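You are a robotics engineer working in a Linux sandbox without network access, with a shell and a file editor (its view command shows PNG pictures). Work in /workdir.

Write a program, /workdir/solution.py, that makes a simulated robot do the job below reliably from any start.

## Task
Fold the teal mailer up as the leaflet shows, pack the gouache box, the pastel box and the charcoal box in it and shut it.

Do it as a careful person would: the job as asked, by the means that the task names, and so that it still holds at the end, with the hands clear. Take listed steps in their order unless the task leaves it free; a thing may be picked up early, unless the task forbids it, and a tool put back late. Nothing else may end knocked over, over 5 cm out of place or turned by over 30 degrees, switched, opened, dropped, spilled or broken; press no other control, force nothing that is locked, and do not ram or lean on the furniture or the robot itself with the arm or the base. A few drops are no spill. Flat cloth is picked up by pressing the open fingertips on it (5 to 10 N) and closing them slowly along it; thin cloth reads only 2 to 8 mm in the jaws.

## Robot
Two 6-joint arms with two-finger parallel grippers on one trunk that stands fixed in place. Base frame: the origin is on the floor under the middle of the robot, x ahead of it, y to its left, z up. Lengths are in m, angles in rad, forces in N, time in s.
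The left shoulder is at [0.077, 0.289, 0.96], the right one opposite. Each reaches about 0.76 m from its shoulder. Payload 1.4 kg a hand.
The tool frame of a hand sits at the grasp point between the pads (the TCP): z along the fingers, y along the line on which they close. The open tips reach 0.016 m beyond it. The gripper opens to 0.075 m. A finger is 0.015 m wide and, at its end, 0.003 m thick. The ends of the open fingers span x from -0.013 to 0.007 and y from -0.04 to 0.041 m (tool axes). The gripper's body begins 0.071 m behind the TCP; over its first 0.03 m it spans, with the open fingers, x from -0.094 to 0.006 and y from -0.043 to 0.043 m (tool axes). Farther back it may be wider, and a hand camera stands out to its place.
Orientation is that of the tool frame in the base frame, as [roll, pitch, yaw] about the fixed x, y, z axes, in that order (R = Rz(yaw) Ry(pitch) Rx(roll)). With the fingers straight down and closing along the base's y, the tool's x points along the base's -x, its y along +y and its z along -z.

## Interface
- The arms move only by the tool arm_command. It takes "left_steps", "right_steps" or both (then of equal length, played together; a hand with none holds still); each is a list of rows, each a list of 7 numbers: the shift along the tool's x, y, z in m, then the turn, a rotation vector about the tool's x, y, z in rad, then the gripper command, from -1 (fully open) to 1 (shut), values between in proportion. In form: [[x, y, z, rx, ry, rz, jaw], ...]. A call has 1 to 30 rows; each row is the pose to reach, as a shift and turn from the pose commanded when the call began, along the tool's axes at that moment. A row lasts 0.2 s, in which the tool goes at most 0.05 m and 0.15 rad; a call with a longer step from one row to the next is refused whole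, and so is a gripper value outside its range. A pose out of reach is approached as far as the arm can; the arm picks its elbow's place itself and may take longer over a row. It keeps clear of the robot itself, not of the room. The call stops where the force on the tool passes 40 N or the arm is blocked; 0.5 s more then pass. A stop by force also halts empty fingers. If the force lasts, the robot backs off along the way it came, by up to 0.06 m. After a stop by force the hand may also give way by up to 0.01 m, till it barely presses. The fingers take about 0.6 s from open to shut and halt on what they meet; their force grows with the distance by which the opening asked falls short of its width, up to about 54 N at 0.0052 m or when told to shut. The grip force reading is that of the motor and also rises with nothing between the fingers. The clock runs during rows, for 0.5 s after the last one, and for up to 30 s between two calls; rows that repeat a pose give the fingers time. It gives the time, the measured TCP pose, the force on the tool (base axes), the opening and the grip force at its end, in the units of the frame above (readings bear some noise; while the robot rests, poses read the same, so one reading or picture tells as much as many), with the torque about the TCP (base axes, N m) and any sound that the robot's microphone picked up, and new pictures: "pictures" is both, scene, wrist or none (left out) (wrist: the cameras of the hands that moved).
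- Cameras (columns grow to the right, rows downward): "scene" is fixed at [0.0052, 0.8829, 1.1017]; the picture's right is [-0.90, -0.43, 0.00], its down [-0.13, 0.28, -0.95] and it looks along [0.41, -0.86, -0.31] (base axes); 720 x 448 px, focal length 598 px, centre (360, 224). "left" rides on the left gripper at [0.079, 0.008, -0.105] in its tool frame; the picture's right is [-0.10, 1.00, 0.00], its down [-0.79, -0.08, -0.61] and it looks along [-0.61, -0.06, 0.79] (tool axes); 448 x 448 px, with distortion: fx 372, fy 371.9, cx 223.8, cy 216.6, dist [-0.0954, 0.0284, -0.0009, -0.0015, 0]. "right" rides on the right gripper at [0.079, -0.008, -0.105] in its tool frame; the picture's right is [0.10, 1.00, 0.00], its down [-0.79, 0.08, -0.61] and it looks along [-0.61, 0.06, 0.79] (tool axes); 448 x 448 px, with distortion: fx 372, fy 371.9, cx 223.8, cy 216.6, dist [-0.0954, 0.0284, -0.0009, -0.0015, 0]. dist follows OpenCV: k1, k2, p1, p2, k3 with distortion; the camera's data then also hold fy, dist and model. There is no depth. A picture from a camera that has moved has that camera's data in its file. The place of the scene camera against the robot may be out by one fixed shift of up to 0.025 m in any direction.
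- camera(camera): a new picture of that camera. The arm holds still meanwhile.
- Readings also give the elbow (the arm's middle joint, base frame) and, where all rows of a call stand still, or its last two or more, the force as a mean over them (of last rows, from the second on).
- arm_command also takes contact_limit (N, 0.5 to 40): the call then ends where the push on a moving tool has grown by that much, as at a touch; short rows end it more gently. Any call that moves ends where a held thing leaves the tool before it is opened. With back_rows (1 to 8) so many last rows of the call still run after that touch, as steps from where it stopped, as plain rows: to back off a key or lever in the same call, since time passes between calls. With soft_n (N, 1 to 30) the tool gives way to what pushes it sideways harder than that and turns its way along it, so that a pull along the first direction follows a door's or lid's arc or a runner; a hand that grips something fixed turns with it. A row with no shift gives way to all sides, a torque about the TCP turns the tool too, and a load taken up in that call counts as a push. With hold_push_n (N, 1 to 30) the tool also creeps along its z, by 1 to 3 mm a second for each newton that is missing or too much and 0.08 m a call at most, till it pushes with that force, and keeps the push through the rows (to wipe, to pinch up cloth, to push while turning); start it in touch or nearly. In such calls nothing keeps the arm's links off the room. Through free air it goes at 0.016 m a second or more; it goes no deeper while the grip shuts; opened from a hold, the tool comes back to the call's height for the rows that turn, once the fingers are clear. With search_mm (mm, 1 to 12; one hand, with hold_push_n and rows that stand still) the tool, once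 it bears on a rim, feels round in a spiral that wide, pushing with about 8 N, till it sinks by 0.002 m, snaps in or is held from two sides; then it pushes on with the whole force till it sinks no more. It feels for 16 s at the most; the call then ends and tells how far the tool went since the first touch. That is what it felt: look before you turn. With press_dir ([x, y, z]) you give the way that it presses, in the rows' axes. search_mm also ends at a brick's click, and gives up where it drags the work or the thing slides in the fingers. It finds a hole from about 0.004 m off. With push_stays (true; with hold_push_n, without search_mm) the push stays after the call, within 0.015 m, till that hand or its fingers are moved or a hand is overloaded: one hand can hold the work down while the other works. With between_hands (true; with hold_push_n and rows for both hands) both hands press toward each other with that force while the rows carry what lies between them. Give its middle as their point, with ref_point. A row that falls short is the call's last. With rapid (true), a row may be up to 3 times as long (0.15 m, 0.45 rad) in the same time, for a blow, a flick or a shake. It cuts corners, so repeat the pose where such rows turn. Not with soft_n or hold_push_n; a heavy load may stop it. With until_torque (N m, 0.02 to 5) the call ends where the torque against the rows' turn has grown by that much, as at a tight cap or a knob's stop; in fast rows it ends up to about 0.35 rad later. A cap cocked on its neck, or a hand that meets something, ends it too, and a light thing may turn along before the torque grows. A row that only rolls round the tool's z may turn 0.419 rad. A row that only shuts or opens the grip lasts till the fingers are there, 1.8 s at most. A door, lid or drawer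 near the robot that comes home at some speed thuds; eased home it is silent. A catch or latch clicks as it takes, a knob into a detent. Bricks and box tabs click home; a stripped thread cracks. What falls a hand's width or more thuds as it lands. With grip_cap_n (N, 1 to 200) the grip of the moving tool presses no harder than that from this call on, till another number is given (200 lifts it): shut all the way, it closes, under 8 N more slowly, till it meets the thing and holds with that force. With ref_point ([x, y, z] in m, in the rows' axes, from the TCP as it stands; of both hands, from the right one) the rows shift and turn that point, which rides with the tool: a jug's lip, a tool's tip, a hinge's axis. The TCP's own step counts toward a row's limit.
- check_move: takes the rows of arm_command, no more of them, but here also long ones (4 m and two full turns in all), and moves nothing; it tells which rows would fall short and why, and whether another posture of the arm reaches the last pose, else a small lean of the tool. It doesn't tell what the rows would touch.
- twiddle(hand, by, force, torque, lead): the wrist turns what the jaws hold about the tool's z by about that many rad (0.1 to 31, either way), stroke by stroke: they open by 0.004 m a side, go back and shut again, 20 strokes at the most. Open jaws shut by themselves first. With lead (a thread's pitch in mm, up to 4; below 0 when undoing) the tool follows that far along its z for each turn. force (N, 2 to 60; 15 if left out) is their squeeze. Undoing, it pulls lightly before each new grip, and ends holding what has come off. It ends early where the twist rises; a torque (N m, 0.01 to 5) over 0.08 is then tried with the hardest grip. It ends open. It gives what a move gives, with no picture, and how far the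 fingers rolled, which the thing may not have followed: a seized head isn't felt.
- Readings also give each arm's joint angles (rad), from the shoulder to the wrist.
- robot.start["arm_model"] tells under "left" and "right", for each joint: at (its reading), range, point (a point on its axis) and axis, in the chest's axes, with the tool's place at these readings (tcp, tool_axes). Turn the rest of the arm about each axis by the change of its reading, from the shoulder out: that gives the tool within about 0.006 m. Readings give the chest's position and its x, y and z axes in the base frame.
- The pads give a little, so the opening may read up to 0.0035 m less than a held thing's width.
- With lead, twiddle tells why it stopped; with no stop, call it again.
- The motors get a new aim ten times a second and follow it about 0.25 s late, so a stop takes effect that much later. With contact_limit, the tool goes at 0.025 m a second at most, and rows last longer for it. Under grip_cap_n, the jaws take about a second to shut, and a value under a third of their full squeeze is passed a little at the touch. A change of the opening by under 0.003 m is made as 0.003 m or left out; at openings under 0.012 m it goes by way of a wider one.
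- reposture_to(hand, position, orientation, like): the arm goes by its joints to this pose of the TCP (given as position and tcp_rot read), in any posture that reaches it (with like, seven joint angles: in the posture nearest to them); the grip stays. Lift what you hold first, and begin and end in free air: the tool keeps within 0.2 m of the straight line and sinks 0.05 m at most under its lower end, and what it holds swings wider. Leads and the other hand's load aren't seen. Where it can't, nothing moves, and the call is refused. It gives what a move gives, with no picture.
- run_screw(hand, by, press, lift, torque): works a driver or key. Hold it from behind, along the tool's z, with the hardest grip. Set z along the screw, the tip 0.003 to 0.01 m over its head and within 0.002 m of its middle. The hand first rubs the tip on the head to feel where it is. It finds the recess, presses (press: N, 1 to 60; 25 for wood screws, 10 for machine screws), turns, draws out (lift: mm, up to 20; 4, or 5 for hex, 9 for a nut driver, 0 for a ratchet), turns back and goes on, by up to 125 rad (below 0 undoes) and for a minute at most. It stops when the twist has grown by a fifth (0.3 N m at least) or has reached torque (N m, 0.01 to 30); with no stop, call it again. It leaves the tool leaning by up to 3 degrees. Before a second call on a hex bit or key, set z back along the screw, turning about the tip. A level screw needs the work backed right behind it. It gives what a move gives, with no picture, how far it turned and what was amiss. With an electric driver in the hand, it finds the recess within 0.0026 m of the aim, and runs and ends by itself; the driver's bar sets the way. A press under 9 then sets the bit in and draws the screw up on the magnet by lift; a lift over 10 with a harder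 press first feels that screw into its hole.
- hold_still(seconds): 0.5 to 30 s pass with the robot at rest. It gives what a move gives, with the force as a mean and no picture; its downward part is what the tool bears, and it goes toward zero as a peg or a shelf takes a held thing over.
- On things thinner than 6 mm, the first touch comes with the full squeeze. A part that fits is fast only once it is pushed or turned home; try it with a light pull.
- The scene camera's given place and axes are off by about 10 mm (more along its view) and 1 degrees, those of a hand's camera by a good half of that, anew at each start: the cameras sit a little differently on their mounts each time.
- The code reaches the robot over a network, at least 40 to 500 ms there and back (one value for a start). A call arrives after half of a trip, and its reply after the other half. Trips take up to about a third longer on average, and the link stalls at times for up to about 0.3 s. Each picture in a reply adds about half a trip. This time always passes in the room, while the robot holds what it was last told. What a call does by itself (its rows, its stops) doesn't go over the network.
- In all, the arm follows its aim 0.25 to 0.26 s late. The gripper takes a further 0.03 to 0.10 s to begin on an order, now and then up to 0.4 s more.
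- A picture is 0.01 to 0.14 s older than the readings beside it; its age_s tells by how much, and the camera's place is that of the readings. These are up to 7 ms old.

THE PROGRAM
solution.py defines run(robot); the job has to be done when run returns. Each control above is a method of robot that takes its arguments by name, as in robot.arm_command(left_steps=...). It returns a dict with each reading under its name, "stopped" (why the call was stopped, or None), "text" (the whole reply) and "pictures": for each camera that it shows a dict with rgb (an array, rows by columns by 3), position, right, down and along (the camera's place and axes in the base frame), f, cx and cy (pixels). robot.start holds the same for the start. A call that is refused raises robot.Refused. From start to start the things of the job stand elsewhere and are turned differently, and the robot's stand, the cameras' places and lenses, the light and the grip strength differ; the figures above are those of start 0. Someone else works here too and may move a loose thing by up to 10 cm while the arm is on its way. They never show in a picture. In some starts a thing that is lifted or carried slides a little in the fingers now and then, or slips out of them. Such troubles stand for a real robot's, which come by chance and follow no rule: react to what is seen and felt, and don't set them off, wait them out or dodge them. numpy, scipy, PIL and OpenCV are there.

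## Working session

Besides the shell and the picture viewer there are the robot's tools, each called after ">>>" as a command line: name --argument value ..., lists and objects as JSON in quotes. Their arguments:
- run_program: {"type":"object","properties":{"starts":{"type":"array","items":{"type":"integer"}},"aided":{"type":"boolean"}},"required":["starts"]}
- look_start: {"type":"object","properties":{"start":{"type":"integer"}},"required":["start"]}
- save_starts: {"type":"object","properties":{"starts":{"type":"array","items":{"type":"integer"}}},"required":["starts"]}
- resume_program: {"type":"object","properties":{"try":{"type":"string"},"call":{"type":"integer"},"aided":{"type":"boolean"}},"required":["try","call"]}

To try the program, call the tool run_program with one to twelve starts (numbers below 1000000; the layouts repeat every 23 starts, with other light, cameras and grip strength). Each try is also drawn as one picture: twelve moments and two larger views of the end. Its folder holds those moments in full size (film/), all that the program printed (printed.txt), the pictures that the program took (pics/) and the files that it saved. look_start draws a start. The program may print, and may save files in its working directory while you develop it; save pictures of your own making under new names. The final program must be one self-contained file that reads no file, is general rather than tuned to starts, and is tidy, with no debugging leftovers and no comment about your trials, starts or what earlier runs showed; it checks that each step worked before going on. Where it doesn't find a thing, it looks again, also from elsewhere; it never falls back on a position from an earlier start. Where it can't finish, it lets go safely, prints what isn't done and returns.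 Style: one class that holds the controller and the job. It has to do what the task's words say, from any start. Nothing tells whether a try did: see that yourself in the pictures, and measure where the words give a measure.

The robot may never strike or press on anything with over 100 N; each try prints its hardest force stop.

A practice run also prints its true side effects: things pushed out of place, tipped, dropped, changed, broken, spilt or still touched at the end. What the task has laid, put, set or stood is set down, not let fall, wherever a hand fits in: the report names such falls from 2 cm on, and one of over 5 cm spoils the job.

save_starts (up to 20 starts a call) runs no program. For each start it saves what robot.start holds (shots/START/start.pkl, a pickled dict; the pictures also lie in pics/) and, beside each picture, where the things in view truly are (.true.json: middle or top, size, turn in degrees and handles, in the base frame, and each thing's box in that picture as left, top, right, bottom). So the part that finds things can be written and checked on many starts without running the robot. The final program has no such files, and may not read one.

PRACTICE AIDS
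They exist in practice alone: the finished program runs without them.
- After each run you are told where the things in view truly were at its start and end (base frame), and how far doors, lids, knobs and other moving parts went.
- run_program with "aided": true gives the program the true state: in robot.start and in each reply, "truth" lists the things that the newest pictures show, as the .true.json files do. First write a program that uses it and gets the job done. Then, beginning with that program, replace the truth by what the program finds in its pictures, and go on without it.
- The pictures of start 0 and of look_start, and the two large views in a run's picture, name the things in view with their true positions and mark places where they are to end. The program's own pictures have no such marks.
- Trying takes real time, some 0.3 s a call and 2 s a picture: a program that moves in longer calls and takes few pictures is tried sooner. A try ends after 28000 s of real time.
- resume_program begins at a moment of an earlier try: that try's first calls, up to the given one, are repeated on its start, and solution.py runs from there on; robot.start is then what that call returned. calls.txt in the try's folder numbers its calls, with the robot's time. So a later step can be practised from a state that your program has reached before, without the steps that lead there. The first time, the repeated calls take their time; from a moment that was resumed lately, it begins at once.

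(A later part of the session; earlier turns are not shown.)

View /workdir/view/a.png

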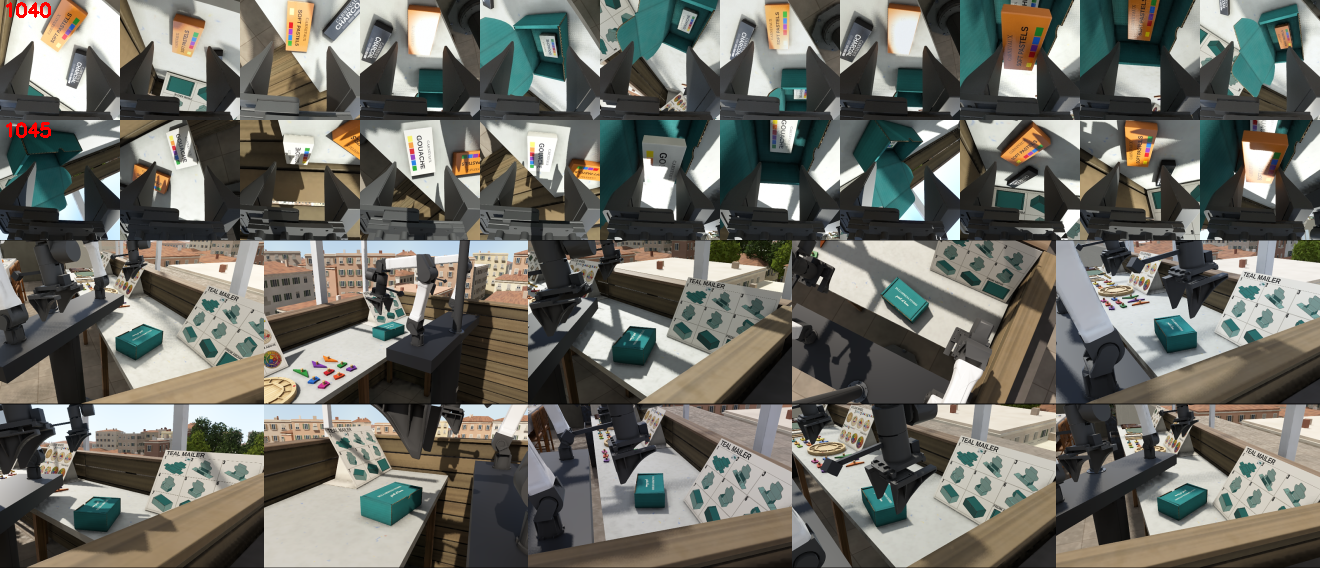

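```bash
cd /workdir && cmp solution.py final_098.py && echo same && python3 -m py_compile solution.py && wc -l solution.py && grep -nE "open\(|np\.load|pickle|imread|imwrite|truth|np\.save" solution.py; grep -nE "^class |^def run|^import|^from" solution.py; grep -niE "#.*(start [0-9]|trial|earlier run|debug|todo)" solution.py | head
```

```text
same
2597 solution.py
5:import math
6:import re
7:from collections import Counter, namedtuple
8:from contextlib import contextmanager, suppress
9:from functools import partial
10:from types import SimpleNamespace
12:import cv2
13:import numpy as np
14:from scipy.linalg import block_diag
15:from scipy.spatial import cKDTree
16:from scipy.spatial.transform import Rotation
27:class NoWay(RuntimeError):
968:class MailerJob:
2596:def run(robot):
```

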